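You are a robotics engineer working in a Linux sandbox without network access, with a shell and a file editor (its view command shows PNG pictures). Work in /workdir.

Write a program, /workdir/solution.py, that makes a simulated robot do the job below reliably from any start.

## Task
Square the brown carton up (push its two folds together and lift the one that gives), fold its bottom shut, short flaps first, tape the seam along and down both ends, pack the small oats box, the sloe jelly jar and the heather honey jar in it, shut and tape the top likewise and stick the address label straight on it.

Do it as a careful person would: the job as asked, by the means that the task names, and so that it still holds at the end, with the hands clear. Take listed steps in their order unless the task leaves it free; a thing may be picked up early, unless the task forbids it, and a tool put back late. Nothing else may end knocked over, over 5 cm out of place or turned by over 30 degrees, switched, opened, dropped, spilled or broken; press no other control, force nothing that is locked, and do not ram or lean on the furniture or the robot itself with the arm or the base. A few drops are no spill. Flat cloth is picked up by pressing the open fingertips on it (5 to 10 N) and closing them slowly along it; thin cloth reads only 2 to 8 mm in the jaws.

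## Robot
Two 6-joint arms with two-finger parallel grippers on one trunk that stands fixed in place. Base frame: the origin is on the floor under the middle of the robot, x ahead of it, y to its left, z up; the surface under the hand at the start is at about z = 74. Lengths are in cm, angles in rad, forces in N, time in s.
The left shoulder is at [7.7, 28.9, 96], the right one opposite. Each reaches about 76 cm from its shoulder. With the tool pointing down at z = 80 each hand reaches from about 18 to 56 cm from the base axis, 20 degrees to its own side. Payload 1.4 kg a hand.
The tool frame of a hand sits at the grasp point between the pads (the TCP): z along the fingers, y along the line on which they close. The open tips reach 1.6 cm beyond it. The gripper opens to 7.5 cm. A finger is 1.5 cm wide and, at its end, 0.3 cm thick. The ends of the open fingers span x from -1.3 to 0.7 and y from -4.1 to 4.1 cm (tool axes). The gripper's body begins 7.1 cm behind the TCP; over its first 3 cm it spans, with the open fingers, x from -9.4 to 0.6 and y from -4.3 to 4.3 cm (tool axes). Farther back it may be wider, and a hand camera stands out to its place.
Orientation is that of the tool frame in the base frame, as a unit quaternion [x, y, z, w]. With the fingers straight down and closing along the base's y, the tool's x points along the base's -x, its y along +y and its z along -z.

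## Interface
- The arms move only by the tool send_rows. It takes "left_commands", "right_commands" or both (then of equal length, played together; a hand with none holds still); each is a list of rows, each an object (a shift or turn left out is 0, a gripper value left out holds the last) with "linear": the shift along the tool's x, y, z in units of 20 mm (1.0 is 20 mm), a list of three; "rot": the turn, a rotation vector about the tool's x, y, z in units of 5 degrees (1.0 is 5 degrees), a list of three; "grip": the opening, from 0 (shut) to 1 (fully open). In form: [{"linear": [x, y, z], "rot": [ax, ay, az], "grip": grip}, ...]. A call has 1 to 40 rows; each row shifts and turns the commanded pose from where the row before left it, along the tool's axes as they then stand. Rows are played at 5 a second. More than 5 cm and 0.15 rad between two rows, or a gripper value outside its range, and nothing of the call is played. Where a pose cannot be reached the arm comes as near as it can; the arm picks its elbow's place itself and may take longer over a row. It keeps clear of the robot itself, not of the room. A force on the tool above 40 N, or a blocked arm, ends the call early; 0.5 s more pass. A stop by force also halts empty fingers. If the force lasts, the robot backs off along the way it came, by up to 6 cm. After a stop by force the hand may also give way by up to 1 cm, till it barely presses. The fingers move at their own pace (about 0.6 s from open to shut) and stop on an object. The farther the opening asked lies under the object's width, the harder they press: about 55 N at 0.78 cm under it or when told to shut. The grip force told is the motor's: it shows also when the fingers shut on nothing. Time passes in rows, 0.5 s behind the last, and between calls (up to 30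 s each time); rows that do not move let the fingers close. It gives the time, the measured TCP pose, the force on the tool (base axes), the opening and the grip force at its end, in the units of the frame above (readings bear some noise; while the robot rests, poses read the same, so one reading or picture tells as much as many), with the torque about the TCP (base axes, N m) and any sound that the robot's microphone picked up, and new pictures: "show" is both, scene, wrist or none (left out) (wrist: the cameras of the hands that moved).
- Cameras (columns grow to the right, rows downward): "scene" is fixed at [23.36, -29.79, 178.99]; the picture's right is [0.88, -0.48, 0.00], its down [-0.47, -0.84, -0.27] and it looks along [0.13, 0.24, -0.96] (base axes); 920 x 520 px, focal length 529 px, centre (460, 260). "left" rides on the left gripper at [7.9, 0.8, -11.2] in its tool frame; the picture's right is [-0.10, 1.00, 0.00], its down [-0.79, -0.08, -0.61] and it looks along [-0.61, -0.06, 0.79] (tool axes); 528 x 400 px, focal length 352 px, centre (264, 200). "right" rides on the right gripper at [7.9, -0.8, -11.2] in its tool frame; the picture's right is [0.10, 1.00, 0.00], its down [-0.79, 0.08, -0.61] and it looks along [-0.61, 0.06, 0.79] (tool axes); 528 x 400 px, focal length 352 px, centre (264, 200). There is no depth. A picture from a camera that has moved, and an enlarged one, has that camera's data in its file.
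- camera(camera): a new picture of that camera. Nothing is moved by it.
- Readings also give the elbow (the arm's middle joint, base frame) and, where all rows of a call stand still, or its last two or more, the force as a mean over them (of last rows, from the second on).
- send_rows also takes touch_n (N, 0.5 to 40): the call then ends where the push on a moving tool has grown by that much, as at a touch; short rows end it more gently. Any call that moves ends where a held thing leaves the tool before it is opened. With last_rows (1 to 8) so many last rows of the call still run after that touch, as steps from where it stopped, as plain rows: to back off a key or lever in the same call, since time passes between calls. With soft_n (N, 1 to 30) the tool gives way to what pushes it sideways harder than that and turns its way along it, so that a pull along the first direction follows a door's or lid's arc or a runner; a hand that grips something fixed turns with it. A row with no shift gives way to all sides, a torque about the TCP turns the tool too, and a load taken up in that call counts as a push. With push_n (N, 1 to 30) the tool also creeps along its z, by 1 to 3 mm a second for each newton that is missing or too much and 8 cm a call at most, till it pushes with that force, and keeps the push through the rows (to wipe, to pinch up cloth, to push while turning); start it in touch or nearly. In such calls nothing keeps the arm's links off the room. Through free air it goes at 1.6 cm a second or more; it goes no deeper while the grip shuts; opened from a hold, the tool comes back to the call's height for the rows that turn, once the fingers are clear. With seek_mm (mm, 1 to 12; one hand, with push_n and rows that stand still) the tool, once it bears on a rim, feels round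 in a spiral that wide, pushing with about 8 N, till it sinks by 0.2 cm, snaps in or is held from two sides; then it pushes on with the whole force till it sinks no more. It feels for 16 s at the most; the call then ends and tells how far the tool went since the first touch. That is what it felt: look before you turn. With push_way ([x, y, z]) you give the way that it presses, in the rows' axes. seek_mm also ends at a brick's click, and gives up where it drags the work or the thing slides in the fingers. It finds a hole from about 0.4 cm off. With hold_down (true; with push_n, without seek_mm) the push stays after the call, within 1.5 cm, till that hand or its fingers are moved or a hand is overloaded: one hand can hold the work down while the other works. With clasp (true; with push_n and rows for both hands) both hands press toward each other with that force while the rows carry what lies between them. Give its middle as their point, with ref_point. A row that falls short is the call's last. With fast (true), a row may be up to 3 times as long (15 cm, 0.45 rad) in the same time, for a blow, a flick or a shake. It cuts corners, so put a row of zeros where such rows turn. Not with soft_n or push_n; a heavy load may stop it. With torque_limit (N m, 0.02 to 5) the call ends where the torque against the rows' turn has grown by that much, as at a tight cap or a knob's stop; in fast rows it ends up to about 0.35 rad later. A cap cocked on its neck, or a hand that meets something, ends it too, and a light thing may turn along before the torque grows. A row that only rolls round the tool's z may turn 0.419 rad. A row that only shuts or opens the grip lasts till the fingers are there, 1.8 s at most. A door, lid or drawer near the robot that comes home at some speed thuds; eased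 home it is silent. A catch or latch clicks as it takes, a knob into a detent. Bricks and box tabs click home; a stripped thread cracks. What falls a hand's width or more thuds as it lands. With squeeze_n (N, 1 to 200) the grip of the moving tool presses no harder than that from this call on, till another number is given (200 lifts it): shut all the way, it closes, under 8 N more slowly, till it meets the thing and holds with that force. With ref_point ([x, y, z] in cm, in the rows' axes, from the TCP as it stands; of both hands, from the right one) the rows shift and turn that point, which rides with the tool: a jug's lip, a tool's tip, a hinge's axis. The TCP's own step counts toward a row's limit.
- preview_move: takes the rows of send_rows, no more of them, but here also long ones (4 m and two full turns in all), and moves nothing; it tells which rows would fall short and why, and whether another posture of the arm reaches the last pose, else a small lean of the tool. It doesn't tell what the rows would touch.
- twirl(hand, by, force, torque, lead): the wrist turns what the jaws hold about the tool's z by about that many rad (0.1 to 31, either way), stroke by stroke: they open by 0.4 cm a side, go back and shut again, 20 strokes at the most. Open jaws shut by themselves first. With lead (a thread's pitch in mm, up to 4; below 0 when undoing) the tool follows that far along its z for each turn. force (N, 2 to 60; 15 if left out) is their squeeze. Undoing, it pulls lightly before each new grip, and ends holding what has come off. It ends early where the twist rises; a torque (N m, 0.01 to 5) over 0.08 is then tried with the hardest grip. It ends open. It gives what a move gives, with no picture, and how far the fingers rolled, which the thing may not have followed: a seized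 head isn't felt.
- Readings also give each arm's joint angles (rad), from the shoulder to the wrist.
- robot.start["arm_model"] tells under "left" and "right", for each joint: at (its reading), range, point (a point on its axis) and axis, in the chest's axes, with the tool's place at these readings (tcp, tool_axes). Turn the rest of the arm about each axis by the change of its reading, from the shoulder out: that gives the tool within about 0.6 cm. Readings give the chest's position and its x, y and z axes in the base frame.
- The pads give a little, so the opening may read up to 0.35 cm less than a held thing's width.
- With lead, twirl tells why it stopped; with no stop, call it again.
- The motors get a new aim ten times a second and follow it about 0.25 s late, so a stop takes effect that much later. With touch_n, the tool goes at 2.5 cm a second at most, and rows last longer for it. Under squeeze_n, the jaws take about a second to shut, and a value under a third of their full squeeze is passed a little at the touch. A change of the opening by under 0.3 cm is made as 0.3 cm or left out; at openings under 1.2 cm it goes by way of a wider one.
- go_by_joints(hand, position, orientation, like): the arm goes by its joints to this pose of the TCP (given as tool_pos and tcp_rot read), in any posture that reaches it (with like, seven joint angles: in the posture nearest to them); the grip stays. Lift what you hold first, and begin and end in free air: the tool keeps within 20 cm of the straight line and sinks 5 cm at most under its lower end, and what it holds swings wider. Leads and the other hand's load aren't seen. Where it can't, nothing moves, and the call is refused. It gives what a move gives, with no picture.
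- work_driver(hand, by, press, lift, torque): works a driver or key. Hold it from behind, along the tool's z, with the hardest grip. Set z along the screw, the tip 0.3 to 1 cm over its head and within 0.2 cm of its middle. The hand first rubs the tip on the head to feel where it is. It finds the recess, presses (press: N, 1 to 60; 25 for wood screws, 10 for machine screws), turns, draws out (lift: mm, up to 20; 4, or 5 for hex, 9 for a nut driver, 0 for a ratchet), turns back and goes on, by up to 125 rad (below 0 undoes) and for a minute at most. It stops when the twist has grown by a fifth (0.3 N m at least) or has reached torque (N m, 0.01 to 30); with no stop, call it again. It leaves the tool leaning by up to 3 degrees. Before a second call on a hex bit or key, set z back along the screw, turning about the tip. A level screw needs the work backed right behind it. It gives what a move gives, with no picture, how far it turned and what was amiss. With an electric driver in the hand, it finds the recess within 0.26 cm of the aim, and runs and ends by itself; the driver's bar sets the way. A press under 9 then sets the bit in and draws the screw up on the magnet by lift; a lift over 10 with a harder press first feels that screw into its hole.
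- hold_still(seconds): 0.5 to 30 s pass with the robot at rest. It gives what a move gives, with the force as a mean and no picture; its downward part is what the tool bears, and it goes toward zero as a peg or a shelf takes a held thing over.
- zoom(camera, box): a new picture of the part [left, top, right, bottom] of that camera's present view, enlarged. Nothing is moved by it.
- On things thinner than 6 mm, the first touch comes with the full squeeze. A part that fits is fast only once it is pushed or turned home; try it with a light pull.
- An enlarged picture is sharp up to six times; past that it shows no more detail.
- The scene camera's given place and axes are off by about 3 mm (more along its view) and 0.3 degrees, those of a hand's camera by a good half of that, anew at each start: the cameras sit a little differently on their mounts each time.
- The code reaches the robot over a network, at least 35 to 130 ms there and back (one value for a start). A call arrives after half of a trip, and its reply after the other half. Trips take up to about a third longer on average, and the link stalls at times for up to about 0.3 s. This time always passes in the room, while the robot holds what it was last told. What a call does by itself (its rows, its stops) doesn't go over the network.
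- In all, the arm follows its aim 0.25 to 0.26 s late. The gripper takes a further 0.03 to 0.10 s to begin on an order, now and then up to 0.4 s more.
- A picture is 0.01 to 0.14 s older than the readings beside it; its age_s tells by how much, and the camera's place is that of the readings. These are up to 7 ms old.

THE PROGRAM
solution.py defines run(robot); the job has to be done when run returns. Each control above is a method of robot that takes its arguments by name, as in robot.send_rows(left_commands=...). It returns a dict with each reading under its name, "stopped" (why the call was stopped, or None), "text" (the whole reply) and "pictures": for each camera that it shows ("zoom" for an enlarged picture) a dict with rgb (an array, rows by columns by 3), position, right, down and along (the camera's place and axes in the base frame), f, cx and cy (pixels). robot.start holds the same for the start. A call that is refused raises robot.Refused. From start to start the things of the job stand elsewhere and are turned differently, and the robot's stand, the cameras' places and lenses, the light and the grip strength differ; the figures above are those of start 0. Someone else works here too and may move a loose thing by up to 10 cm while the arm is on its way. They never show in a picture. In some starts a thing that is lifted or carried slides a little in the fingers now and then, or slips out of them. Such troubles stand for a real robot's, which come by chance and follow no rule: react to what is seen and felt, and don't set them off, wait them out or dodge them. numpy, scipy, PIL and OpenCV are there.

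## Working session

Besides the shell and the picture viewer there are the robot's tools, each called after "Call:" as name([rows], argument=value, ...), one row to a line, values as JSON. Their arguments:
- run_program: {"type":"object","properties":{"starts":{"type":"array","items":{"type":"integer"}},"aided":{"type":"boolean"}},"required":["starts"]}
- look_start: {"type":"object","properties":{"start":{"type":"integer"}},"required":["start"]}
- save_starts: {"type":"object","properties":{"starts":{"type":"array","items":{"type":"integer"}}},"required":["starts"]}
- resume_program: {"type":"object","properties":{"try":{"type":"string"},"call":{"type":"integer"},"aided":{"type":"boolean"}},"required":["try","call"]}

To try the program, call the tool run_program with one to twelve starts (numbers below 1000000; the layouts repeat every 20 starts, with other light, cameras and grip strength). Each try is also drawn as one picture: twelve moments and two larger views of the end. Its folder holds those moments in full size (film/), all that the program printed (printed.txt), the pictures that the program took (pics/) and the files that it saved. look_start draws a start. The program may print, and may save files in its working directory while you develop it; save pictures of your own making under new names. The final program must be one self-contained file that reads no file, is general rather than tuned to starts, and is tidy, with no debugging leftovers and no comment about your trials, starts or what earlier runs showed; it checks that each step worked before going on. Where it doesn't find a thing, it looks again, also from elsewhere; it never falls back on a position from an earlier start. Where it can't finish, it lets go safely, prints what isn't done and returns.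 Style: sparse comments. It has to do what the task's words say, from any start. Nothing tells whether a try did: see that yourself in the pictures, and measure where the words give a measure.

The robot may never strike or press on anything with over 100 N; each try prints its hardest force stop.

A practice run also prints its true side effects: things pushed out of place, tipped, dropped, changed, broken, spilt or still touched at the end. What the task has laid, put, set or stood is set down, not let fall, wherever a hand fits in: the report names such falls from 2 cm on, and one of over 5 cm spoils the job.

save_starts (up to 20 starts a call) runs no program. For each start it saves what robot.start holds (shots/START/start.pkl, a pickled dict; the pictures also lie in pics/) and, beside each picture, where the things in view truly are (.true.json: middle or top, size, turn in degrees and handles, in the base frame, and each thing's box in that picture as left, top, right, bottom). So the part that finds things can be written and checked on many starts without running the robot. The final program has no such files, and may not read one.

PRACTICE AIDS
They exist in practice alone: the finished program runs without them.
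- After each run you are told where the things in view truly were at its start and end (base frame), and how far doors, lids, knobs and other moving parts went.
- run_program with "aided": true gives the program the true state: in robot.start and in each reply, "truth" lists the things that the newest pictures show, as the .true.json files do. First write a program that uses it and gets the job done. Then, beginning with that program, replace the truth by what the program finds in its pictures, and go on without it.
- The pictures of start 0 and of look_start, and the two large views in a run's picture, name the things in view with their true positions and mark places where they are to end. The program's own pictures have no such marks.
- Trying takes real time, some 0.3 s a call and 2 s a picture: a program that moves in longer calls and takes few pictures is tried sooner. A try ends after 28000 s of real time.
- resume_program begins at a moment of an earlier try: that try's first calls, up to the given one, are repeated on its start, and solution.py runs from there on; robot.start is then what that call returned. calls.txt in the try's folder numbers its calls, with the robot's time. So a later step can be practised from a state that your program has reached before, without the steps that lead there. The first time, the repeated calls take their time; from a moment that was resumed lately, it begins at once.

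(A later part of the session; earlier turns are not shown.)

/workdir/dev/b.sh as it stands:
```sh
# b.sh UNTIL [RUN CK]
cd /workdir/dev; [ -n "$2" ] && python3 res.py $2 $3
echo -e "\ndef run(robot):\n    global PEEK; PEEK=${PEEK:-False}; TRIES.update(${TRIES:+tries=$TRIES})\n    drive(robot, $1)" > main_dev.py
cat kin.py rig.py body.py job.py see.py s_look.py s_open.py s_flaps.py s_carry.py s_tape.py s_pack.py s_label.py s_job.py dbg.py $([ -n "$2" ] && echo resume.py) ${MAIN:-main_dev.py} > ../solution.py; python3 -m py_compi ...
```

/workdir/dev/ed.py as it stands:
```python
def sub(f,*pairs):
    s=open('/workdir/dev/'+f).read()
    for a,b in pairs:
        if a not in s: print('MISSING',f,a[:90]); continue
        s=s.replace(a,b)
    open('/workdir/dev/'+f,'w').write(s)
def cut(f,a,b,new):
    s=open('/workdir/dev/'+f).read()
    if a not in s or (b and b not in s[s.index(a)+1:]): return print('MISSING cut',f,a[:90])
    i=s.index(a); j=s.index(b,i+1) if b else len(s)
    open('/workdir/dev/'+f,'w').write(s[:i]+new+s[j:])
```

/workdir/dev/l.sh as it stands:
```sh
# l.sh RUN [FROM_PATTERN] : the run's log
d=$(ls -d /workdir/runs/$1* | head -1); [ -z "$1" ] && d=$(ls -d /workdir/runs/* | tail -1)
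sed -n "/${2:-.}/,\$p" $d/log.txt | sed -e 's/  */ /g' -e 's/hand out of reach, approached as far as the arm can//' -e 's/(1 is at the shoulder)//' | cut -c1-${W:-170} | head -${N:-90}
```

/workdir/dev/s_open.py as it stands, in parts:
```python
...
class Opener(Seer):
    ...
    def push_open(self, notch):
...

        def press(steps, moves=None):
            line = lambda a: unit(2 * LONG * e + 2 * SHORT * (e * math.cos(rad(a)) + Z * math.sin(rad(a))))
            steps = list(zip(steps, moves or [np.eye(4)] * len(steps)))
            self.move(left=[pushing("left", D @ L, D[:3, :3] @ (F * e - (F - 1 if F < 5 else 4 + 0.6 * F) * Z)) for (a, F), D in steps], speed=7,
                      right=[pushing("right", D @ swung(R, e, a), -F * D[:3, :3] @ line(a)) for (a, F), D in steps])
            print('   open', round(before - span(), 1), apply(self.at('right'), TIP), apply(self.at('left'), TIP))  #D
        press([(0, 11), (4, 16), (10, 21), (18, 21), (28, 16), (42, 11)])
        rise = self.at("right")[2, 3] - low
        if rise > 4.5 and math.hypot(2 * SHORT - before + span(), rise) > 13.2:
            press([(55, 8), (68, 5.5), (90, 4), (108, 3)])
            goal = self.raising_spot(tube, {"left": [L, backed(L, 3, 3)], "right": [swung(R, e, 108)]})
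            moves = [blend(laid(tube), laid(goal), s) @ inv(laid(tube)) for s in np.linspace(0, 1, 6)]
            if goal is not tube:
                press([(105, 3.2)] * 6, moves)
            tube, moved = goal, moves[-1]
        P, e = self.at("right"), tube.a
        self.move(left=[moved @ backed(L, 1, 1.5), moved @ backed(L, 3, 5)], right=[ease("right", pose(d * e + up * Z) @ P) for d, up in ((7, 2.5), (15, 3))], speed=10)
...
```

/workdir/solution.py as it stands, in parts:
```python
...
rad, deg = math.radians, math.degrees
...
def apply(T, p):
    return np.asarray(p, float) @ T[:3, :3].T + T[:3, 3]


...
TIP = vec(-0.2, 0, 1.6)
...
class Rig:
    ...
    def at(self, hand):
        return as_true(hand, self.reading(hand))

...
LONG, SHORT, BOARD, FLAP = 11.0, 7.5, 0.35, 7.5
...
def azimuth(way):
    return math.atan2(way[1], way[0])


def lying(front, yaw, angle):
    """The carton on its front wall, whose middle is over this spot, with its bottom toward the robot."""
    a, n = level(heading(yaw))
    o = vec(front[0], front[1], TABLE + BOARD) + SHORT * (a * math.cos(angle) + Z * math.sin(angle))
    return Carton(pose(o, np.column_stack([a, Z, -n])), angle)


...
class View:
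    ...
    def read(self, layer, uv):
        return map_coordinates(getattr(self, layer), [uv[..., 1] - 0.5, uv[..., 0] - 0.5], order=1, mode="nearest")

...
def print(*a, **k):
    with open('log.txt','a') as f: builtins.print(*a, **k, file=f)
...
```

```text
truly, at the start (base frame, cm): brown carton middle [38.3, -16.7, 74.2], turned -110.0 degrees; small oats box middle [46.3, 27.3, 75.8], turned 80.0 degrees; brown carton inside top [34.1, -15.2, 81.8], turned -110.0 degrees; sloe jelly jar middle [28.2, 15.1, 77.1], turned -118.0 degrees; heather honey jar middle [23.0, 27.1, 77.1], turned 69.0 degrees; address label middle [45.1, 9.6, 81.5], turned -124.0 degrees; brown carton left bottom flap middle [31.5, -10.5, 74.8], turned to 0.0 degrees (shut 90.0, open 0.0); brown carton front bottom flap middle [29.9, -13.7, 74.2], turned to 0.0 degrees (shut 90.0, open 0.0); label feeder middle [47.3, 8.1, 77.7], turned -124.0 degrees; brown carton left wall middle [39.5, -13.4, 74.8], turned to 2.0 degrees (shut 90.0, open 0.0); brown carton back bottom flap middle [24.8, -27.8, 75.1], turned to 0.0 degrees (shut 90.0, open 0.0); brown carton left top flap middle [47.5, -16.3, 74.8], turned to 0.0 degrees (shut 90.0, open 0.0); brown carton back wall middle [33.2, -30.8, 75.1], turned to 178.0 degrees (shut 90.0, open 0.0); brown carton front top flap middle [46.6, -19.7, 74.2], turned to 0.0 degrees (shut 90.0, open 0.0); brown carton back top flap middle [41.6, -33.8, 75.1], turned to 0.0 degrees (shut 90.0, open 0.0)
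truly, at the end (base frame, cm): brown carton middle [30.0, -18.4, 74.2], turned -107.0 degrees; small oats box middle [46.3, 27.3, 75.8], turned 80.0 degrees; brown carton inside top [25.8, -17.2, 81.9], turned -107.0 degrees; sloe jelly jar middle [28.2, 15.1, 77.1], turned -118.0 degrees; heather honey jar middle [25.5, 27.3, 77.1], turned 69.0 degrees; address label middle [45.1, 9.6, 81.5], turned -124.0 degrees; brown carton left wall middle [31.0, -15.1, 74.8], turned to 2.1 degrees (shut 90.0, open 0.0); brown carton right wall middle [24.7, -36.2, 74.5], turned to 2.1 degrees (shut 90.0, open 0.0); brown carton back wall middle [25.7, -32.8, 75.1], turned to 177.9 degrees (shut 90.0, open 0.0); brown carton left bottom flap middle [22.9, -12.6, 74.9], turned to -1.1 degrees (shut 90.0, open 0.0); brown carton left top flap middle [39.2, -17.5, 74.8], turned to -0.1 degrees (shut 90.0, open 0.0); brown carton back bottom flap middle [17.2, -30.2, 75.1], turned to 0.9 degrees (shut 90.0, open 0.0); brown carton right top flap middle [32.8, -38.6, 74.5], turned to 0.2 degrees (shut 90.0, open 0.0); brown carton front bottom flap middle [21.5, -15.9, 74.3], turned to 1.2 degrees (shut 90.0, open 0.0); brown carton back top flap middle [34.2, -35.4, 75.1], turned to 0.1 degrees (shut 90.0, open 0.0); brown carton front top flap middle [38.5, -21.0, 74.2], turned to 0.5 degrees (shut 90.0, open 0.0)
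truly, parts that move: brown carton left bottom flap turns from 90 (shut) to 0 (open) degrees: 0 at the start, -1.1 to 0 on the way, -1.1 at the end; brown carton front bottom flap turns from 90 (shut) to 0 (open) degrees: 0 at the start, 0 to 1.2 on the way, 1.2 at the end; brown carton left wall turns from 90 (shut) to 0 (open) degrees: 2 at the start, 2 to 2.1 on the way, 2.1 at the end; brown carton back bottom flap turns from 90 (shut) to 0 (open) degrees: 0 at the start, 0 to 0.9 on the way, 0.9 at the end; brown carton left top flap turns from 90 (shut) to 0 (open) degrees: 0 at the start, -0.1 to 0 on the way, -0.1 at the end; brown carton back wall turns from 90 (shut) to 0 (open) degrees: 178 at the start, 177.9 to 178 on the way, 177.9 at the end; brown carton front top flap turns from 90 (shut) to 0 (open) degrees: 0 at the start, 0 to 0.5 on the way, 0.5 at the end; brown carton back top flap turns from 90 (shut) to 0 (open) degrees: 0 at the start, 0 to 0.1 on the way, 0.1 at the end
CRASH 2 Traceback (most recent call last):
  File "solution.py", line 2360, in drive
    job.attempt(*steps[k][1:], **TRIES)
    ~~~~~~~~~~~^^^^^^^^^^^^^^^^^^^^^^^^
  File "solution.py", line 2041, in attempt
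    if step(*given):
       ~~~~^^^^^^^^
  File "solution.py", line 2085, in open_up
    self.push_open(NOTCHES[self.round % len(NOTCHES)])
    ~~~~~~~~~~~~~~^^^^^^^^^^^^^^^^^^^^^^^^^^^^^^^^^^^^
  File "solution.py", line 1225, in push_open
    P, e = self.at("right"), tube.a
                             ^^^^
UnboundLocalError: cannot access local variable 'tube' where it is not associated with a value

start 89: the program ran to its end; ended at 139 s after 109 calls; force stops 0; side effects: parcel right is still touched; parcel back is still touched; parcel left is still touched; picture: runs/135_start89/film.png
truly, at the start (base frame, cm): brown carton middle [43.7, -22.5, 74.2], turned -68.0 degrees; small oats box middle [35.0, 12.3, 75.8], turned 74.0 degrees; brown carton inside top [39.6, -24.2, 81.8], turned -68.0 degrees; sloe jelly jar middle [29.6, -1.8, 77.1], turned -122.0 degrees; heather honey jar middle [41.3, 0.0, 77.1], turned -61.0 degrees; address label middle [55.3, 7.7, 81.5], turned -96.0 degrees; brown carton left bottom flap middle [34.5, -22.5, 74.8], turned to 0.0 degrees (shut 90.0, open 0.0); brown carton front bottom flap middle [35.5, -25.9, 74.2], turned to 0.0 degrees (shut 90.0, open 0.0); brown carton left wall middle [42.4, -19.3, 74.8], turned to 2.0 degrees (shut 90.0, open 0.0); brown carton back bottom flap middle [41.1, -39.7, 75.1], turned to 0.0 degrees (shut 90.0, open 0.0); brown carton left top flap middle [50.3, -16.1, 74.8], turned to 0.0 degrees (shut 90.0, open 0.0); brown carton front top flap middle [51.9, -19.2, 74.2], turned to 0.0 degrees (shut 90.0, open 0.0); brown carton back wall middle [49.4, -36.4, 75.1], turned to 178.0 degrees (shut 90.0, open 0.0); label feeder middle [57.9, 7.4, 77.7], turned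 -96.0 degrees; brown carton back top flap middle [57.6, -33.1, 75.1], turned to 0.0 degrees (shut 90.0, open 0.0)
truly, at the end (base frame, cm): brown carton middle [36.6, -19.4, 75.1], turned -80.0 degrees; small oats box middle [33.4, 20.3, 75.8], turned 161.0 degrees; brown carton inside top [32.3, -20.8, 82.8], turned -80.0 degrees; sloe jelly jar middle [28.2, 10.1, 77.1], turned -102.0 degrees; heather honey jar middle [43.2, 12.7, 77.1], turned -36.0 degrees; address label middle [55.3, 7.7, 81.5], turned -96.0 degrees; brown carton left wall middle [33.8, -4.5, 82.5], turned to 127.7 degrees (shut 90.0, open 0.0); brown carton right wall middle [37.8, -26.3, 80.8], turned to 127.7 degrees (shut 90.0, open 0.0); brown carton left top flap middle [42.2, -3.0, 82.5], turned to 0.0 degrees (shut 90.0, open 0.0); brown carton right bottom flap middle [29.4, -27.9, 80.7], turned to -0.1 degrees (shut 90.0, open 0.0); brown carton left bottom flap middle [25.5, -6.0, 82.4], turned to 0.0 degrees (shut 90.0, open 0.0); brown carton right top flap middle [46.2, -24.8, 80.9], turned to -0.0 degrees (shut 90.0, open 0.0); brown carton back wall middle [35.0, -11.4, 88.1], turned to 52.3 degrees (shut 90.0, open 0.0); brown carton back bottom flap middle [26.3, -13.0, 88.0], turned to 0.5 degrees (shut 90.0, open 0.0); brown carton front bottom flap middle [27.9, -21.0, 75.1], turned to 0.3 degrees (shut 90.0, open 0.0); brown carton back top flap middle [43.8, -9.9, 88.2], turned to 0.0 degrees (shut 90.0, open 0.0)
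truly, parts that move: brown carton left bottom flap turns from 90 (shut) to 0 (open) degrees: 0 at the start, 0 to 0 on the way, 0 at the end; brown carton front bottom flap turns from 90 (shut) to 0 (open) degrees: 0 at the start, 0 to 0.3 on the way, 0.3 at the end; brown carton left wall turns from 90 (shut) to 0 (open) degrees: 2 at the start, 2 to 127.7 on the way, 127.7 at the end; brown carton back bottom flap turns from 90 (shut) to 0 (open) degrees: 0 at the start, 0 to 0.5 on the way, 0.5 at the end; brown carton left top flap turns from 90 (shut) to 0 (open) degrees: 0 at the start, 0 to 0 on the way, 0 at the end; brown carton front top flap turns from 90 (shut) to 0 (open) degrees: 0 at the start, 0 to 0 on the way, 0 at the end; brown carton back wall turns from 90 (shut) to 0 (open) degrees: 178 at the start, 52.3 to 178 on the way, 52.3 at the end; brown carton back top flap turns from 90 (shut) to 0 (open) degrees: 0 at the start, 0 to 0 on the way, 0 at the end
CRASH 2 Traceback (most recent call last):
  File "solution.py", line 2360, in drive
    job.attempt(*steps[k][1:], **TRIES)
    ~~~~~~~~~~~^^^^^^^^^^^^^^^^^^^^^^^^
  File "solution.py", line 2041, in attempt
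    if step(*given):
       ~~~~^^^^^^^^
  File "solution.py", line 2085, in open_up
    self.push_open(NOTCHES[self.round % len(NOTCHES)])
    ~~~~~~~~~~~~~~^^^^^^^^^^^^^^^^^^^^^^^^^^^^^^^^^^^^
  File "solution.py", line 1220, in push_open
    goal = self.raising_spot(tube, {"left": [L, backed(L, 3, 3)], "right": [swung(R, e, 108)]})
                             ^^^^
UnboundLocalError: cannot access local variable 'tube' where it is not associated with a value

start 90: the program ran to its end; ended at 121 s after 89 calls; force stops 0; side effects: parcel is still touched; picture: runs/135_start90/film.png
truly, at the start (base frame, cm): brown carton middle [37.7, -29.7, 74.2], turned -116.0 degrees; small oats box middle [37.0, 12.7, 75.8], turned 154.0 degrees; brown carton inside top [33.7, -27.7, 81.8], turned -116.0 degrees; sloe jelly jar middle [26.6, -3.3, 77.1], turned -102.0 degrees; heather honey jar middle [25.5, 7.6, 77.1], turned -49.0 degrees; address label middle [51.8, -4.0, 81.5], turned -71.0 degrees; brown carton left bottom flap middle [31.6, -22.8, 74.8], turned to 0.0 degrees (shut 90.0, open 0.0); brown carton front bottom flap middle [29.7, -25.8, 74.2], turned to 0.0 degrees (shut 90.0, open 0.0); brown carton left wall middle [39.2, -26.5, 74.8], turned to 2.0 degrees (shut 90.0, open 0.0); brown carton back bottom flap middle [23.2, -39.3, 75.1], turned to 0.0 degrees (shut 90.0, open 0.0); brown carton back wall middle [31.1, -43.2, 75.1], turned to 178.0 degrees (shut 90.0, open 0.0); brown carton left top flap middle [46.9, -30.2, 74.8], turned to 0.0 degrees (shut 90.0, open 0.0); brown carton front top flap middle [45.7, -33.6, 74.2], turned to 0.0 degrees (shut 90.0, open 0.0); brown carton back top flap middle [39.1, -47.0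, 75.1], turned to 0.0 degrees (shut 90.0, open 0.0); label feeder middle [54.3, -3.1, 77.7], turned -71.0 degrees; carton leaflet middle [63.1, -34.4, 87.3], turned -92.0 degrees
truly, at the end (base frame, cm): brown carton middle [31.0, -23.1, 74.5], turned -99.0 degrees; small oats box middle [37.0, 12.7, 75.8], turned 154.0 degrees; brown carton inside top [26.6, -22.6, 82.2], turned -99.0 degrees; sloe jelly jar middle [34.8, 25.3, 77.1], turned -43.0 degrees; heather honey jar middle [27.0, 17.9, 77.1], turned -44.0 degrees; address label middle [51.8, -4.0, 81.5], turned -71.0 degrees; brown carton left wall middle [31.6, -19.7, 75.2], turned to 2.0 degrees (shut 90.0, open 0.0); brown carton left bottom flap middle [23.2, -18.3, 75.2], turned to 0.0 degrees (shut 90.0, open 0.0); brown carton left top flap middle [40.0, -21.1, 75.3], turned to -1.0 degrees (shut 90.0, open 0.0); brown carton front bottom flap middle [22.2, -21.7, 74.5], turned to 0.4 degrees (shut 90.0, open 0.0); brown carton back wall middle [28.6, -37.9, 75.0], turned to 178.0 degrees (shut 90.0, open 0.0); brown carton front top flap middle [39.8, -24.6, 74.5], turned to 0.6 degrees (shut 90.0, open 0.0); brown carton back bottom flap middle [19.8, -36.5, 75.0], turned to -0.5 degrees (shut 90.0, open 0.0); brown carton right bottom flap middle [19.6, -40.0, 74.3], turned to 0.6 degrees (shut 90.0, open 0.0); brown carton back top flap middle [37.3, -39.4, 75.0], turned to 0.1 degrees (shut 90.0, open 0.0); label feeder middle [54.3, -3.1, 77.7], turned -71.0 degrees
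truly, parts that move: brown carton left bottom flap turns from 90 (shut) to 0 (open) degrees: 0 at the start, -3 to 0 on the way, 0 at the end; brown carton front bottom flap turns from 90 (shut) to 0 (open) degrees: 0 at the start, 0 to 3.6 on the way, 0.4 at the end; brown carton left wall turns from 90 (shut) to 0 (open) degrees: 2 at the start, 2 to 3.2 on the way, 2 at the end; brown carton back bottom flap turns from 90 (shut) to 0 (open) degrees: 0 at the start, -0.5 to 3 on the way, -0.5 at the end; brown carton back wall turns from 90 (shut) to 0 (open) degrees: 178 at the start, 176.8 to 178 on the way, 178 at the end; brown carton left top flap turns from 90 (shut) to 0 (open) degrees: 0 at the start, -1 to 0 on the way, -1 at the end; brown carton front top flap turns from 90 (shut) to 0 (open) degrees: 0 at the start, 0 to 0.6 on the way, 0.6 at the end; brown carton back top flap turns from 90 (shut) to 0 (open) degrees: 0 at the start, 0 to 0.1 on the way, 0.1 at the end
CRASH 2 Traceback (most recent call last):
  File "solution.py", line 2360, in drive
    job.attempt(*steps[k][1:], **TRIES)
    ~~~~~~~~~~~^^^^^^^^^^^^^^^^^^^^^^^^
  File "solution.py", line 2041, in attempt
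    if step(*given):
       ~~~~^^^^^^^^
  File "solution.py", line 2085, in open_up
    self.push_open(NOTCHES[self.round % len(NOTCHES)])
    ~~~~~~~~~~~~~~^^^^^^^^^^^^^^^^^^^^^^^^^^^^^^^^^^^^
  File "solution.py", line 1220, in push_open
    goal = self.raising_spot(tube, {"left": [L, backed(L, 3, 3)], "right": [swung(R, e, 108)]})
                             ^^^^
UnboundLocalError: cannot access local variable 'tube' where it is not associated with a value

start 91: the program ran to its end; ended at 175 s after 120 calls; force stops 0; side effects: parcel right is still touched; parcel back is still touched; parcel left top is still touched; picture: runs/135_start91/film.png
truly, at the start (base frame, cm): brown carton middle [34.8, -8.5, 74.2], turned -86.0 degrees; small oats box middle [41.6, 27.5, 75.8], turned 144.0 degrees; brown carton inside top [30.3, -8.9, 81.8], turned -86.0 degrees; sloe jelly jar middle [34.0, 12.8, 77.1], turned -140.0 degrees; heather honey jar middle [44.4, 17.5, 77.1], turned 138.0 degrees; address label middle [56.8, 24.7, 81.5], turned -103.0 degrees; brown carton left wall middle [34.5, -5.0, 74.8], turned to 2.0 degrees (shut 90.0, open 0.0); brown carton front bottom flap middle [25.9, -9.2, 74.2], turned to 0.0 degrees (shut 90.0, open 0.0); brown carton left bottom flap middle [26.1, -5.7, 74.8], turned to 0.0 degrees (shut 90.0, open 0.0); brown carton back wall middle [35.9, -23.5, 75.1], turned to 178.0 degrees (shut 90.0, open 0.0); brown carton back bottom flap middle [27.1, -24.2, 75.1], turned to 0.0 degrees (shut 90.0, open 0.0); brown carton left top flap middle [43.0, -4.4, 74.8], turned to 0.0 degrees (shut 90.0, open 0.0); brown carton front top flap middle [43.7, -7.9, 74.2], turned to 0.0 degrees (shut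 90.0, open 0.0); brown carton back top flap middle [44.8, -22.8, 75.1], turned to 0.0 degrees (shut 90.0, open 0.0); label feeder middle [59.4, 24.1, 77.7], turned -103.0 degrees; red tape gun middle [43.7, -40.9, 76.9], turned 12.0 degrees
truly, at the end (base frame, cm): brown carton middle [41.0, -1.7, 74.9], turned -77.0 degrees; small oats box middle [41.6, 27.5, 75.8], turned 144.0 degrees; brown carton inside top [36.8, -3.2, 82.6], turned -77.0 degrees; sloe jelly jar middle [28.7, 19.7, 77.1], turned -130.0 degrees; heather honey jar middle [28.5, 29.8, 77.1], turned 103.0 degrees; address label middle [56.8, 24.7, 81.5], turned -103.0 degrees; brown carton left wall middle [37.8, 12.4, 82.5], turned to 120.7 degrees (shut 90.0, open 0.0); brown carton right wall middle [42.8, -9.3, 81.1], turned to 120.7 degrees (shut 90.0, open 0.0); brown carton right top flap middle [51.0, -7.4, 81.1], turned to -0.0 degrees (shut 90.0, open 0.0); brown carton left top flap middle [46.2, 14.0, 82.6], turned to 5.2 degrees (shut 90.0, open 0.0); brown carton left bottom flap middle [29.5, 10.5, 82.5], turned to 0.0 degrees (shut 90.0, open 0.0); brown carton back wall middle [39.5, 4.9, 88.7], turned to 59.3 degrees (shut 90.0, open 0.0); brown carton right bottom flap middle [34.5, -11.2, 81.1], turned to -0.0 degrees (shut 90.0, open 0.0); brown carton back top flap middle [48.2, 6.8, 88.7], turned to -0.7 degrees (shut 90.0, open 0.0); brown carton front top flap middle [49.7, 0.2, 74.9], turned to 0.4 degrees (shut 90.0, open 0.0); brown carton back bottom flap middle [30.9, 2.9, 88.7], turned to 0.0 degrees (shut 90.0, open 0.0)
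truly, parts that move: brown carton left wall turns from 90 (shut) to 0 (open) degrees: 2 at the start, 2 to 120.7 on the way, 120.7 at the end; brown carton front bottom flap turns from 90 (shut) to 0 (open) degrees: 0 at the start, 0 to 0 on the way, 0 at the end; brown carton left bottom flap turns from 90 (shut) to 0 (open) degrees: 0 at the start, 0 to 0 on the way, 0 at the end; brown carton back wall turns from 90 (shut) to 0 (open) degrees: 178 at the start, 59.3 to 178 on the way, 59.3 at the end; brown carton back bottom flap turns from 90 (shut) to 0 (open) degrees: 0 at the start, 0 to 0 on the way, 0 at the end; brown carton left top flap turns from 90 (shut) to 0 (open) degrees: 0 at the start, 0 to 5.3 on the way, 5.2 at the end; brown carton front top flap turns from 90 (shut) to 0 (open) degrees: 0 at the start, 0 to 0.4 on the way, 0.4 at the end; brown carton back top flap turns from 90 (shut) to 0 (open) degrees: 0 at the start, -0.7 to 0.3 on the way, -0.7 at the end
CRASH 2 Traceback (most recent call last):
  File "solution.py", line 2360, in drive
    job.attempt(*steps[k][1:], **TRIES)
    ~~~~~~~~~~~^^^^^^^^^^^^^^^^^^^^^^^^
  File "solution.py", line 2041, in attempt
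    if step(*given):
       ~~~~^^^^^^^^
  File "solution.py", line 2085, in open_up
    self.push_open(NOTCHES[self.round % len(NOTCHES)])
    ~~~~~~~~~~~~~~^^^^^^^^^^^^^^^^^^^^^^^^^^^^^^^^^^^^
  File "solution.py", line 1220, in push_open
    goal = self.raising_spot(tube, {"left": [L, backed(L, 3, 3)], "right": [swung(R, e, 108)]})
                             ^^^^
UnboundLocalError: cannot access local variable 'tube' where it is not associated with a value

start 92: the program ran to its end; ended at 162 s after 116 calls; force stops 0; side effects: parcel is still touched; parcel right is still touched; parcel back is still touched; parcel left is still touched; picture: runs/135_start92/film.png
truly, at the start (base frame, cm): brown carton middle [49.4, -14.4, 74.2], turned -58.0 degrees; small oats box middle [70.7, 4.4, 75.8], turned -80.0 degrees; brown carton inside top [45.6, -16.7, 81.8], turned -58.0 degrees; sloe jelly jar middle [41.1, 7.0, 77.1], turned 58.0 degrees; heather honey jar middle [41.6, 19.0, 77.1], turned 121.0 degrees; address label middle [55.5, 17.2, 81.5], turned -78.0 degrees; brown carton left bottom flap middle [40.4, -15.9, 74.8], turned to 0.0 degrees (shut 90.0, open 0.0); brown carton front bottom flap middle [41.9, -19.0, 74.2], turned to 0.0 degrees (shut 90.0, open 0.0); brown carton left wall middle [47.6, -11.4, 74.8], turned to 2.0 degrees (shut 90.0, open 0.0); brown carton back bottom flap middle [49.8, -31.8, 75.1], turned to 0.0 degrees (shut 90.0, open 0.0); brown carton left top flap middle [54.8, -6.9, 74.8], turned to 0.0 degrees (shut 90.0, open 0.0); brown carton back wall middle [57.3, -27.1, 75.1], turned to 178.0 degrees (shut 90.0, open 0.0); brown carton front top flap middle [57.0, -9.7, 74.2], turned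 to 0.0 degrees (shut 90.0, open 0.0); label feeder middle [58.0, 17.8, 77.7], turned -78.0 degrees; brown carton back top flap middle [64.9, -22.4, 75.1], turned to 0.0 degrees (shut 90.0, open 0.0)
truly, at the end (base frame, cm): brown carton middle [42.7, -13.6, 75.3], turned -63.0 degrees; small oats box middle [48.6, 29.5, 75.8], turned -60.0 degrees; brown carton inside top [38.4, -14.9, 83.0], turned -63.0 degrees; sloe jelly jar middle [38.5, 29.5, 77.1], turned 89.0 degrees; heather honey jar middle [41.6, 19.0, 77.1], turned 121.0 degrees; address label middle [55.5, 17.2, 81.5], turned -78.0 degrees; brown carton left wall middle [41.1, -10.4, 75.6], turned to 2.0 degrees (shut 90.0, open 0.0); brown carton right wall middle [51.0, -30.0, 77.5], turned to 2.0 degrees (shut 90.0, open 0.0); brown carton left bottom flap middle [33.5, -14.2, 75.6], turned to 0.0 degrees (shut 90.0, open 0.0); brown carton right top flap middle [58.6, -26.2, 77.5], turned to -0.0 degrees (shut 90.0, open 0.0); brown carton left top flap middle [48.7, -6.6, 75.6], turned to 0.0 degrees (shut 90.0, open 0.0); brown carton back wall middle [49.4, -26.8, 77.8], turned to 178.0 degrees (shut 90.0, open 0.0); brown carton right bottom flap middle [43.4, -33.8, 77.5], turned to -0.0 degrees (shut 90.0, open 0.0); brown carton front bottom flap middle [34.8, -17.6, 75.3], turned to 0.1 degrees (shut 90.0, open 0.0); brown carton back top flap middle [57.3, -22.8, 77.8], turned to 0.0 degrees (shut 90.0, open 0.0); brown carton front top flap middle [50.6, -9.6, 75.3], turned to 0.0 degrees (shut 90.0, open 0.0)
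truly, parts that move: brown carton left bottom flap turns from 90 (shut) to 0 (open) degrees: 0 at the start, 0 to 0 on the way, 0 at the end; brown carton front bottom flap turns from 90 (shut) to 0 (open) degrees: 0 at the start, 0 to 0.1 on the way, 0.1 at the end; brown carton left wall turns from 90 (shut) to 0 (open) degrees: 2 at the start, 2 to 2 on the way, 2 at the end; brown carton back bottom flap turns from 90 (shut) to 0 (open) degrees: 0 at the start, 0 to 0 on the way, 0 at the end; brown carton left top flap turns from 90 (shut) to 0 (open) degrees: 0 at the start, 0 to 0 on the way, 0 at the end; brown carton back wall turns from 90 (shut) to 0 (open) degrees: 178 at the start, 178 to 178 on the way, 178 at the end; brown carton front top flap turns from 90 (shut) to 0 (open) degrees: 0 at the start, 0 to 0 on the way, 0 at the end; brown carton back top flap turns from 90 (shut) to 0 (open) degrees: 0 at the start, 0 to 0 on the way, 0 at the end
CRASH 2 Traceback (most recent call last):
  File "solution.py", line 2360, in drive
    job.attempt(*steps[k][1:], **TRIES)
    ~~~~~~~~~~~^^^^^^^^^^^^^^^^^^^^^^^^
  File "solution.py", line 2041, in attempt
    if step(*given):
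       ~~~~^^^^^^^^
  File "solution.py", line 2085, in open_up
    self.push_open(NOTCHES[self.round % len(NOTCHES)])
    ~~~~~~~~~~~~~~^^^^^^^^^^^^^^^^^^^^^^^^^^^^^^^^^^^^
  File "solution.py", line 1225, in push_open
    P, e = self.at("right"), tube.a
                             ^^^^
UnboundLocalError: cannot access local variable 'tube' where it is not associated with a value

start 94: the program ran to its end; ended at 127 s after 90 calls; force stops 0; side effects: parcel right is still touched; parcel back is still touched; parcel left is still touched; picture: runs/135_start94/film.png
truly, at the start (base frame, cm): brown carton middle [51.8, -15.5, 74.2], turned -90.0 degrees; small oats box middle [58.0, 0.4, 75.8], turned -177.0 degrees; brown carton inside top [47.3, -15.5, 81.8], turned -90.0 degrees; sloe jelly jar middle [53.6, 17.6, 77.1], turned 177.0 degrees; heather honey jar middle [46.6, 7.9, 77.1], turned -158.0 degrees; address label middle [62.8, 13.0, 81.5], turned -90.0 degrees; brown carton left bottom flap middle [43.3, -12.0, 74.8], turned to 0.0 degrees (shut 90.0, open 0.0); brown carton front bottom flap middle [42.9, -15.5, 74.2], turned to 0.0 degrees (shut 90.0, open 0.0); brown carton left wall middle [51.8, -12.0, 74.8], turned to 2.0 degrees (shut 90.0, open 0.0); brown carton back bottom flap middle [42.9, -30.5, 75.1], turned to 0.0 degrees (shut 90.0, open 0.0); brown carton back wall middle [51.8, -30.5, 75.1], turned to 178.0 degrees (shut 90.0, open 0.0); brown carton left top flap middle [60.3, -12.0, 74.8], turned to 0.0 degrees (shut 90.0, open 0.0); brown carton front top flap middle [60.7, -15.5, 74.2], turned to 0.0 degrees (shut 90.0, open 0.0); brown carton back top flap middle [60.7, -30.5, 75.1], turned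 to 0.0 degrees (shut 90.0, open 0.0)
truly, at the end (base frame, cm): brown carton middle [44.3, -14.0, 74.9], turned -99.0 degrees; small oats box middle [38.4, 25.0, 75.8], turned 161.0 degrees; brown carton inside top [39.8, -13.8, 82.6], turned -99.0 degrees; sloe jelly jar middle [53.6, 17.6, 77.1], turned 177.0 degrees; heather honey jar middle [41.4, 14.8, 77.1], turned -148.0 degrees; address label middle [62.8, 13.0, 81.5], turned -90.0 degrees; brown carton left wall middle [46.5, 0.6, 82.3], turned to 122.3 degrees (shut 90.0, open 0.0); brown carton right wall middle [43.1, -21.4, 81.1], turned to 122.3 degrees (shut 90.0, open 0.0); brown carton left bottom flap middle [38.1, 1.9, 82.3], turned to 0.0 degrees (shut 90.0, open 0.0); brown carton right top flap middle [51.5, -22.7, 81.1], turned to -0.0 degrees (shut 90.0, open 0.0); brown carton right bottom flap middle [34.7, -20.2, 81.0], turned to -0.1 degrees (shut 90.0, open 0.0); brown carton back wall middle [45.3, -6.9, 88.5], turned to 57.7 degrees (shut 90.0, open 0.0); brown carton left top flap middle [54.9, -0.8, 82.4], turned to 1.0 degrees (shut 90.0, open 0.0); brown carton back top flap middle [54.1, -8.3, 88.5], turned to 0.0 degrees (shut 90.0, open 0.0); brown carton back bottom flap middle [36.5, -5.5, 88.4], turned to 0.5 degrees (shut 90.0, open 0.0); brown carton front top flap middle [53.1, -15.3, 75.0], turned to 0.0 degrees (shut 90.0, open 0.0)
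truly, parts that move: brown carton left bottom flap turns from 90 (shut) to 0 (open) degrees: 0 at the start, 0 to 0 on the way, 0 at the end; brown carton front bottom flap turns from 90 (shut) to 0 (open) degrees: 0 at the start, 0 to 0.1 on the way, 0.1 at the end; brown carton left wall turns from 90 (shut) to 0 (open) degrees: 2 at the start, 2 to 122.3 on the way, 122.3 at the end; brown carton back bottom flap turns from 90 (shut) to 0 (open) degrees: 0 at the start, 0 to 0.5 on the way, 0.5 at the end; brown carton back wall turns from 90 (shut) to 0 (open) degrees: 178 at the start, 57.7 to 178 on the way, 57.7 at the end; brown carton left top flap turns from 90 (shut) to 0 (open) degrees: 0 at the start, 0 to 1 on the way, 1 at the end; brown carton front top flap turns from 90 (shut) to 0 (open) degrees: 0 at the start, 0 to 0 on the way, 0 at the end; brown carton back top flap turns from 90 (shut) to 0 (open) degrees: 0 at the start, 0 to 0 on the way, 0 at the end
CRASH 2 Traceback (most recent call last):
  File "solution.py", line 2360, in drive
    job.attempt(*steps[k][1:], **TRIES)
    ~~~~~~~~~~~^^^^^^^^^^^^^^^^^^^^^^^^
  File "solution.py", line 2041, in attempt
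    if step(*given):
       ~~~~^^^^^^^^
  File "solution.py", line 2085, in open_up
    self.push_open(NOTCHES[self.round % len(NOTCHES)])
    ~~~~~~~~~~~~~~^^^^^^^^^^^^^^^^^^^^^^^^^^^^^^^^^^^^
  File "solution.py", line 1220, in push_open
    goal = self.raising_spot(tube, {"left": [L, backed(L, 3, 3)], "right": [swung(R, e, 108)]})
                             ^^^^
UnboundLocalError: cannot access local variable 'tube' where it is not associated with a value

start 96: the program ran to its end; ended at 170 s after 130 calls; force stops 0; side effects: parcel right is still touched; parcel back is still touched; parcel left is still touched; parcel left top is still touched; picture: runs/135_start96/film.png
truly, at the start (base frame, cm): brown carton middle [49.9, -21.6, 74.2], turned -79.0 degrees; small oats box middle [58.2, -1.9, 75.8], turned 45.0 degrees; brown carton inside top [45.5, -22.4, 81.8], turned -79.0 degrees; sloe jelly jar middle [40.9, 16.3, 77.1], turned -86.0 degrees; heather honey jar middle [48.8, 9.4, 77.1], turned 41.0 degrees; address label middle [60.5, 15.1, 81.5], turned -83.0 degrees; brown carton left bottom flap middle [40.9, -19.8, 74.8], turned to 0.0 degrees (shut 90.0, open 0.0); brown carton front bottom flap middle [41.2, -23.3, 74.2], turned to 0.0 degrees (shut 90.0, open 0.0); brown carton left wall middle [49.2, -18.1, 74.8], turned to 2.0 degrees (shut 90.0, open 0.0); brown carton left top flap middle [57.5, -16.5, 74.8], turned to 0.0 degrees (shut 90.0, open 0.0); brown carton back bottom flap middle [44.1, -38.0, 75.1], turned to 0.0 degrees (shut 90.0, open 0.0); brown carton front top flap middle [58.6, -19.9, 74.2], turned to 0.0 degrees (shut 90.0, open 0.0); brown carton back wall middle [52.8, -36.3, 75.1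], turned to 178.0 degrees (shut 90.0, open 0.0); brown carton back top flap middle [61.5, -34.6, 75.1], turned to 0.0 degrees (shut 90.0, open 0.0)
truly, at the end (base frame, cm): brown carton middle [42.9, -16.3, 74.9], turned -89.0 degrees; small oats box middle [48.2, 22.3, 75.8], turned -80.0 degrees; brown carton inside top [38.5, -16.8, 82.6], turned -89.0 degrees; sloe jelly jar middle [40.9, 16.3, 77.1], turned -86.0 degrees; address label middle [60.5, 15.1, 81.5], turned -83.0 degrees; brown carton left wall middle [42.8, -1.6, 82.4], turned to 122.3 degrees (shut 90.0, open 0.0); brown carton right wall middle [43.0, -23.8, 81.1], turned to 122.3 degrees (shut 90.0, open 0.0); brown carton left bottom flap middle [34.3, -1.7, 82.4], turned to 0.0 degrees (shut 90.0, open 0.0); brown carton right top flap middle [51.5, -23.8, 81.0], turned to -0.0 degrees (shut 90.0, open 0.0); brown carton right bottom flap middle [34.5, -23.9, 81.0], turned to -0.0 degrees (shut 90.0, open 0.0); brown carton left top flap middle [51.3, -1.7, 82.5], turned to 2.6 degrees (shut 90.0, open 0.0); brown carton back wall middle [42.8, -9.2, 88.5], turned to 57.7 degrees (shut 90.0, open 0.0); brown carton back top flap middle [51.7, -9.1, 88.5], turned to -0.0 degrees (shut 90.0, open 0.0); brown carton back bottom flap middle [34.0, -9.2, 88.5], turned to 0.0 degrees (shut 90.0, open 0.0); brown carton front top flap middle [51.8, -16.2, 74.9], turned to 0.1 degrees (shut 90.0, open 0.0); brown carton front bottom flap middle [34.0, -16.3, 74.9], turned to 0.0 degrees (shut 90.0, open 0.0)
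truly, parts that move: brown carton left bottom flap turns from 90 (shut) to 0 (open) degrees: 0 at the start, 0 to 0 on the way, 0 at the end; brown carton front bottom flap turns from 90 (shut) to 0 (open) degrees: 0 at the start, 0 to 0 on the way, 0 at the end; brown carton left wall turns from 90 (shut) to 0 (open) degrees: 2 at the start, 2 to 122.3 on the way, 122.3 at the end; brown carton left top flap turns from 90 (shut) to 0 (open) degrees: 0 at the start, 0 to 2.6 on the way, 2.6 at the end; brown carton back bottom flap turns from 90 (shut) to 0 (open) degrees: 0 at the start, 0 to 0 on the way, 0 at the end; brown carton front top flap turns from 90 (shut) to 0 (open) degrees: 0 at the start, 0 to 0.1 on the way, 0.1 at the end; brown carton back wall turns from 90 (shut) to 0 (open) degrees: 178 at the start, 57.7 to 178 on the way, 57.7 at the end; brown carton back top flap turns from 90 (shut) to 0 (open) degrees: 0 at the start, 0 to 0 on the way, -0 at the end
CRASH 2 Traceback (most recent call last):
  File "solution.py", line 2360, in drive
    job.attempt(*steps[k][1:], **TRIES)
    ~~~~~~~~~~~^^^^^^^^^^^^^^^^^^^^^^^^
  File "solution.py", line 2041, in attempt
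    if step(*given):
       ~~~~^^^^^^^^
  File "solution.py", line 2085, in open_up
    self.push_open(NOTCHES[self.round % len(NOTCHES)])
    ~~~~~~~~~~~~~~^^^^^^^^^^^^^^^^^^^^^^^^^^^^^^^^^^^^
  File "solution.py", line 1220, in push_open
    goal = self.raising_spot(tube, {"left": [L, backed(L, 3, 3)], "right": [swung(R, e, 108)]})
                             ^^^^
UnboundLocalError: cannot access local variable 'tube' where it is not associated with a value
```

```bash
cd /workdir/dev; cat > lint.py <<'EOF'
import ast,sys,builtins,symtable
src=open(sys.argv[1]).read(); tree=ast.parse(src); top=symtable.symtable(src,'s','exec')
G={s.get_name() for s in top.get_symbols() if s.is_assigned() or s.is_imported() or s.is_namespace()}|set(dir(builtins))
def walk(t):
    for s in t.get_symbols():
        if s.is_global() and s.is_referenced() and s.get_name() not in G: print('undefined',s.get_name(),'in',t.get_name(),t.get_lineno())
    for c in t.get_children(): walk(c)
walk(top)
def order(n,out):
    if isinstance(n,(ast.Lambda,ast.FunctionDef)): 
        if isinstance(n,ast.FunctionDef): out.append((n.name,1,n.lineno))
        return
    if isinstance(n,(ast.ListComp,ast.GeneratorExp,ast.DictComp,ast.SetComp)):
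        sub=[]
        for g in n.generators: order(g.iter,sub); order(g.target,sub); [order(i,sub) for i in g.ifs]
        for f in ('elt','key','value'):
            if hasattr(n,f): order(getattr(n,f),sub)
        own={a for a,k,_ in sub if k}
        out+=[x for x in sub if x[0] not in own]; return
    if isinstance(n,ast.Name): out.append((n.id,isinstance(n.ctx,ast.Store),n.lineno)); return
    if isinstance(n,ast.Assign): order(n.value,out); [order(t,out) for t in n.targets]; return
    if isinstance(n,ast.NamedExpr): order(n.value,out); order(n.target,out); return
    if isinstance(n,ast.ExceptHandler) and n.name: out.append((n.name,1,n.lineno))
    for c in ast.iter_child_nodes(n): order(c,out)
methods={f.name for c in ast.walk(tree) if isinstance(c,ast.ClassDef) for f in c.body if isinstance(f,ast.FunctionDef)}
attrs={n.attr for n in ast.walk(tree) if isinstance(n,ast.Attribute) and isinstance(n.ctx,ast.Store)}|methods|{'cradle','__dict__','gold','brown'}
for n in ast.walk(tree):
    if isinstance(n,ast.Attribute) and isinstance(n.value,ast.Name) and n.value.id=='self' and n.attr not in attrs: print('no attribute',n.attr,n.lineno)
for f in ast.walk(tree):
    if isinstance(f,ast.FunctionDef):
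        out=[]; [order(s,out) for s in f.body]
        seen={a.arg for a in ast.walk(f.args) if isinstance(a,ast.arg)}|{x for g in ast.walk(f) if isinstance(g,(ast.Global,ast.Nonlocal)) for x in g.names}; stored={a for a,k,_ in out if k}
        for a,k,l in out:
            if k: seen.add(a)
            elif a in stored and a not in seen: print('used before set',a,f.name,l); seen.add(a)
        if len(sys.argv)>2:
            loads={n.id for n in ast.walk(f) if isinstance(n,ast.Name) and isinstance(n.ctx,ast.Load)}
            for a in (stored|{a.arg for a in f.args.args})-loads-{'_','self'}: print('unused',a,f.name)
if len(sys.argv)>2:
    used={n.id for n in ast.walk(tree) if isinstance(n,ast.Name) and isinstance(n.ctx,ast.Load)}|{n.attr for n in ast.walk(tree) if isinstance(n,ast.Attribute) and isinstance(n.ctx,ast.Load)}
    print('never used:',sorted((G-set(dir(builtins))|attrs)-used))
EOF
python3 lint.py ../solution.py; sed -i 's|&& echo built|\&\& python3 lint.py ../solution.py \&\& echo built|' b.sh
cat > p1.py <<'EOF'
exec(open('ed.py').read())
sub('s_open.py',("""        rise = self.at("right")[2, 3] - low
""","""        tube, moved = lying(apply(L, TIP) + (LONG + 0.5) * e + ((A - apply(L, TIP)) @ n) * n, azimuth(e), rad(42)), np.eye(4)
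        rise = self.at("right")[2, 3] - low
"""))
EOF
python3 p1.py; for d in /workdir/runs/135*; do echo $(basename $d | cut -c10-) $(grep -A3 "] table" $d/log.txt | tr -s ' ' | sed -e 's/.*table | l \(\[[^]]*\]\).* \(w[0-9.]*\) | r \(\[[^]]*\]\).* \(w[0-9.]*\)/\2 \4/' | tr '\n' ' ' | sed 's/touch//g; s/  */ /g'); done; N=24 W=170 ./l.sh 135_start84 "ck 1"
```

```text
used before set tube push_open 1220
80 w0.00 w1.18 39.8 [ 34.21 -43.16 74.5 ] [41.81 -4.12 73.64] 37.8 [ 33.73 -41.05 74.69] [41.77 -4.11 73.63] open 3.1 [ 34.86 -38.25 82.45] [41.69 -4.23 73.67]
81 w0.48 w1.84 41.4 [ 40.64 -47.26 74.65] [32.15 -6.41 73.89] 39.0 [ 38.99 -45.26 74.83] [32.27 -6.34 74.01] open 4.0 [ 36.7 -42. 82.85] [32.27 -6.56 74.06]
82 w0.00 w1.16 40.0 [ 26.41 -44.64 74.67] [29.06 -4.69 73.82] 37.5 [ 25.27 -42.13 75.07] [29.1 -4.65 73.84] open 10.2 [ 25.18 -34.38 84.24] [30.28 -7.15 74.46]
84
86 w0.00 w1.84 40.5 [ 32.37 -32.21 74.31] [32.12 8.29 73.81] 38.3 [ 31.59 -30.16 74.65] [32.28 8.14 73.81] open 8.6 [ 30.98 -23.32 83.16] [32.68 6.41 74.11]
87 w0.00 w1.77 40.6 [ 22.12 -46.74 74.62] [32.34 -7.44 73.72] 38.7 [ 21.96 -44.62 74.77] [32.37 -7.39 73.72] open 8.3 [ 23.44 -36.83 84.2 ] [32.35 -7.86 73.8 ]
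89 w0.00 w1.85 40.4 [ 42.47 -44.17 73.65] [34.96 -4.03 73.93] 38.1 [ 41.14 -42.21 73.76] [35.02 -4. 73.94] open 3.8 [ 38.63 -39.13 82.63] [35.08 -4.06 74.01]
90 w0.00 w1.20 40.4 [ 23. -51.15 74.83] [ 32. -11.72 73.48] 37.5 [ 22.56 -48. 75.2 ] [ 32.03 -11.77 73.49] open 3.1 [ 23.52 -45.21 81.13] [ 32.01 -11.9 73.51]
91 w0.42 w1.82 41.0 [ 49.75 -25.94 73.94] [38.19 13.58 73.71] 38.7 [ 48.9 -23.78 74.24] [38.22 13.61 73.74] open 3.4 [ 48.75 -20.33 81.2 ] [38.19 13.59 73.75]
92 w0.00 w1.78 40.7 [ 50.2 -40.66 74.32] [35.85 -2.45 73.63] 40.5 [ 50.27 -40.27 74.31] [35.93 -2.37 73.63] open 3.6 [ 55.58 -36.29 78.62] [37.6 -3.9 73.88]
94 w0.00 w1.19 40.0 [ 42.01 -39.51 74.26] [42.75 0.73 73.77] 38.0 [ 41.56 -37.45 74.33] [42.75 0.72 73.77] open 3.1 [ 42.61 -34.52 82.18] [42.73 0.63 73.78]
96 w0.00 w1.81 41.1 [ 44.91 -42.63 74.28] [41.81 -1.64 73.96] 38.8 [ 44.55 -40.33 74.49] [41.8 -1.6 73.98] open 3.7 [ 44.29 -36.73 82.22] [41.78 -1.7 73.97]
-- ck 1 call 23 real 46
== prepare () t34
 look#19 slr [0.87] d0.08 o[ 39.4 -30.2 74.6] yaw-79 th2 err[ 0.4 -0. ] 1 th-1 flaps 0 0 0 nan / -0 -0 -0 0
 sites [ 38. -13.] [35. -9.] 14.0 35.5
 place 0.4 [ 38. -15.] -72 False
 move oats [22.82 12.4 1.99] [32. 20. 0.35]
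 take oats -0.2
 found oats k0 0.62 true[22.5 12.3 75.8] yaw-65.0 tilt0 err[0.3 0.6] -1
 ! stop 46.7 stopped in row 1 (left hand): the force on the tool passed its limit at 48 N (the readings are from after the []
 AMISS stopped in row 1 (left hand): the force on the tool passed its limit at 48 N (the readings are from 
== prepare () t54
 look#24 slr [0.79] d0.05 o[ 39.4 -30.2 74.6] yaw-79 th2 err[0.4 0. ] 0 th-1 flaps 0 0 0 -0 / 0 -0 0 0
 found oats k1 0.67 true[22.5 12.3 75.8] yaw-65.0 tilt0 err[0.3 0.5] -0
 found sloe k0 0.45 true[34.3 1.7 77.1] yaw155.0 tilt0 err[0.3 0.6] 0
 found honey k0 0.43 true[20.8 -5.6 77.1] yaw-68.0 tilt0 err[0.2 0. ] 0
 sites [ 38. -13.] [35. -9.] 14.0 35.5
 place 0.4 [ 38. -15.] -72 False
 move oats [22.78 12.76 2. ] [27. 17.5 -1.05]
 take oats -0.2
 found oats k0 0.62 true[22.5 12.3 75.8] yaw-65.0 tilt0 err[0.2 0.5] -1
 ! stop 65.8 stopped in row 1 (left hand): the force on the tool passed its limit at 50 N (the readings are from after the []
 AMISS stopped in row 1 (left hand): the force on the tool passed its limit at 50 N (the readings are from 
== prepare () t72
 look#36 slr [0.79] d0.05 o[ 39.4 -30.2 74.6] yaw-79 th2 err[ 0.4 -0. ] 0 th-0 flaps 0 0 0 -0 / 0 -0 0 0
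```

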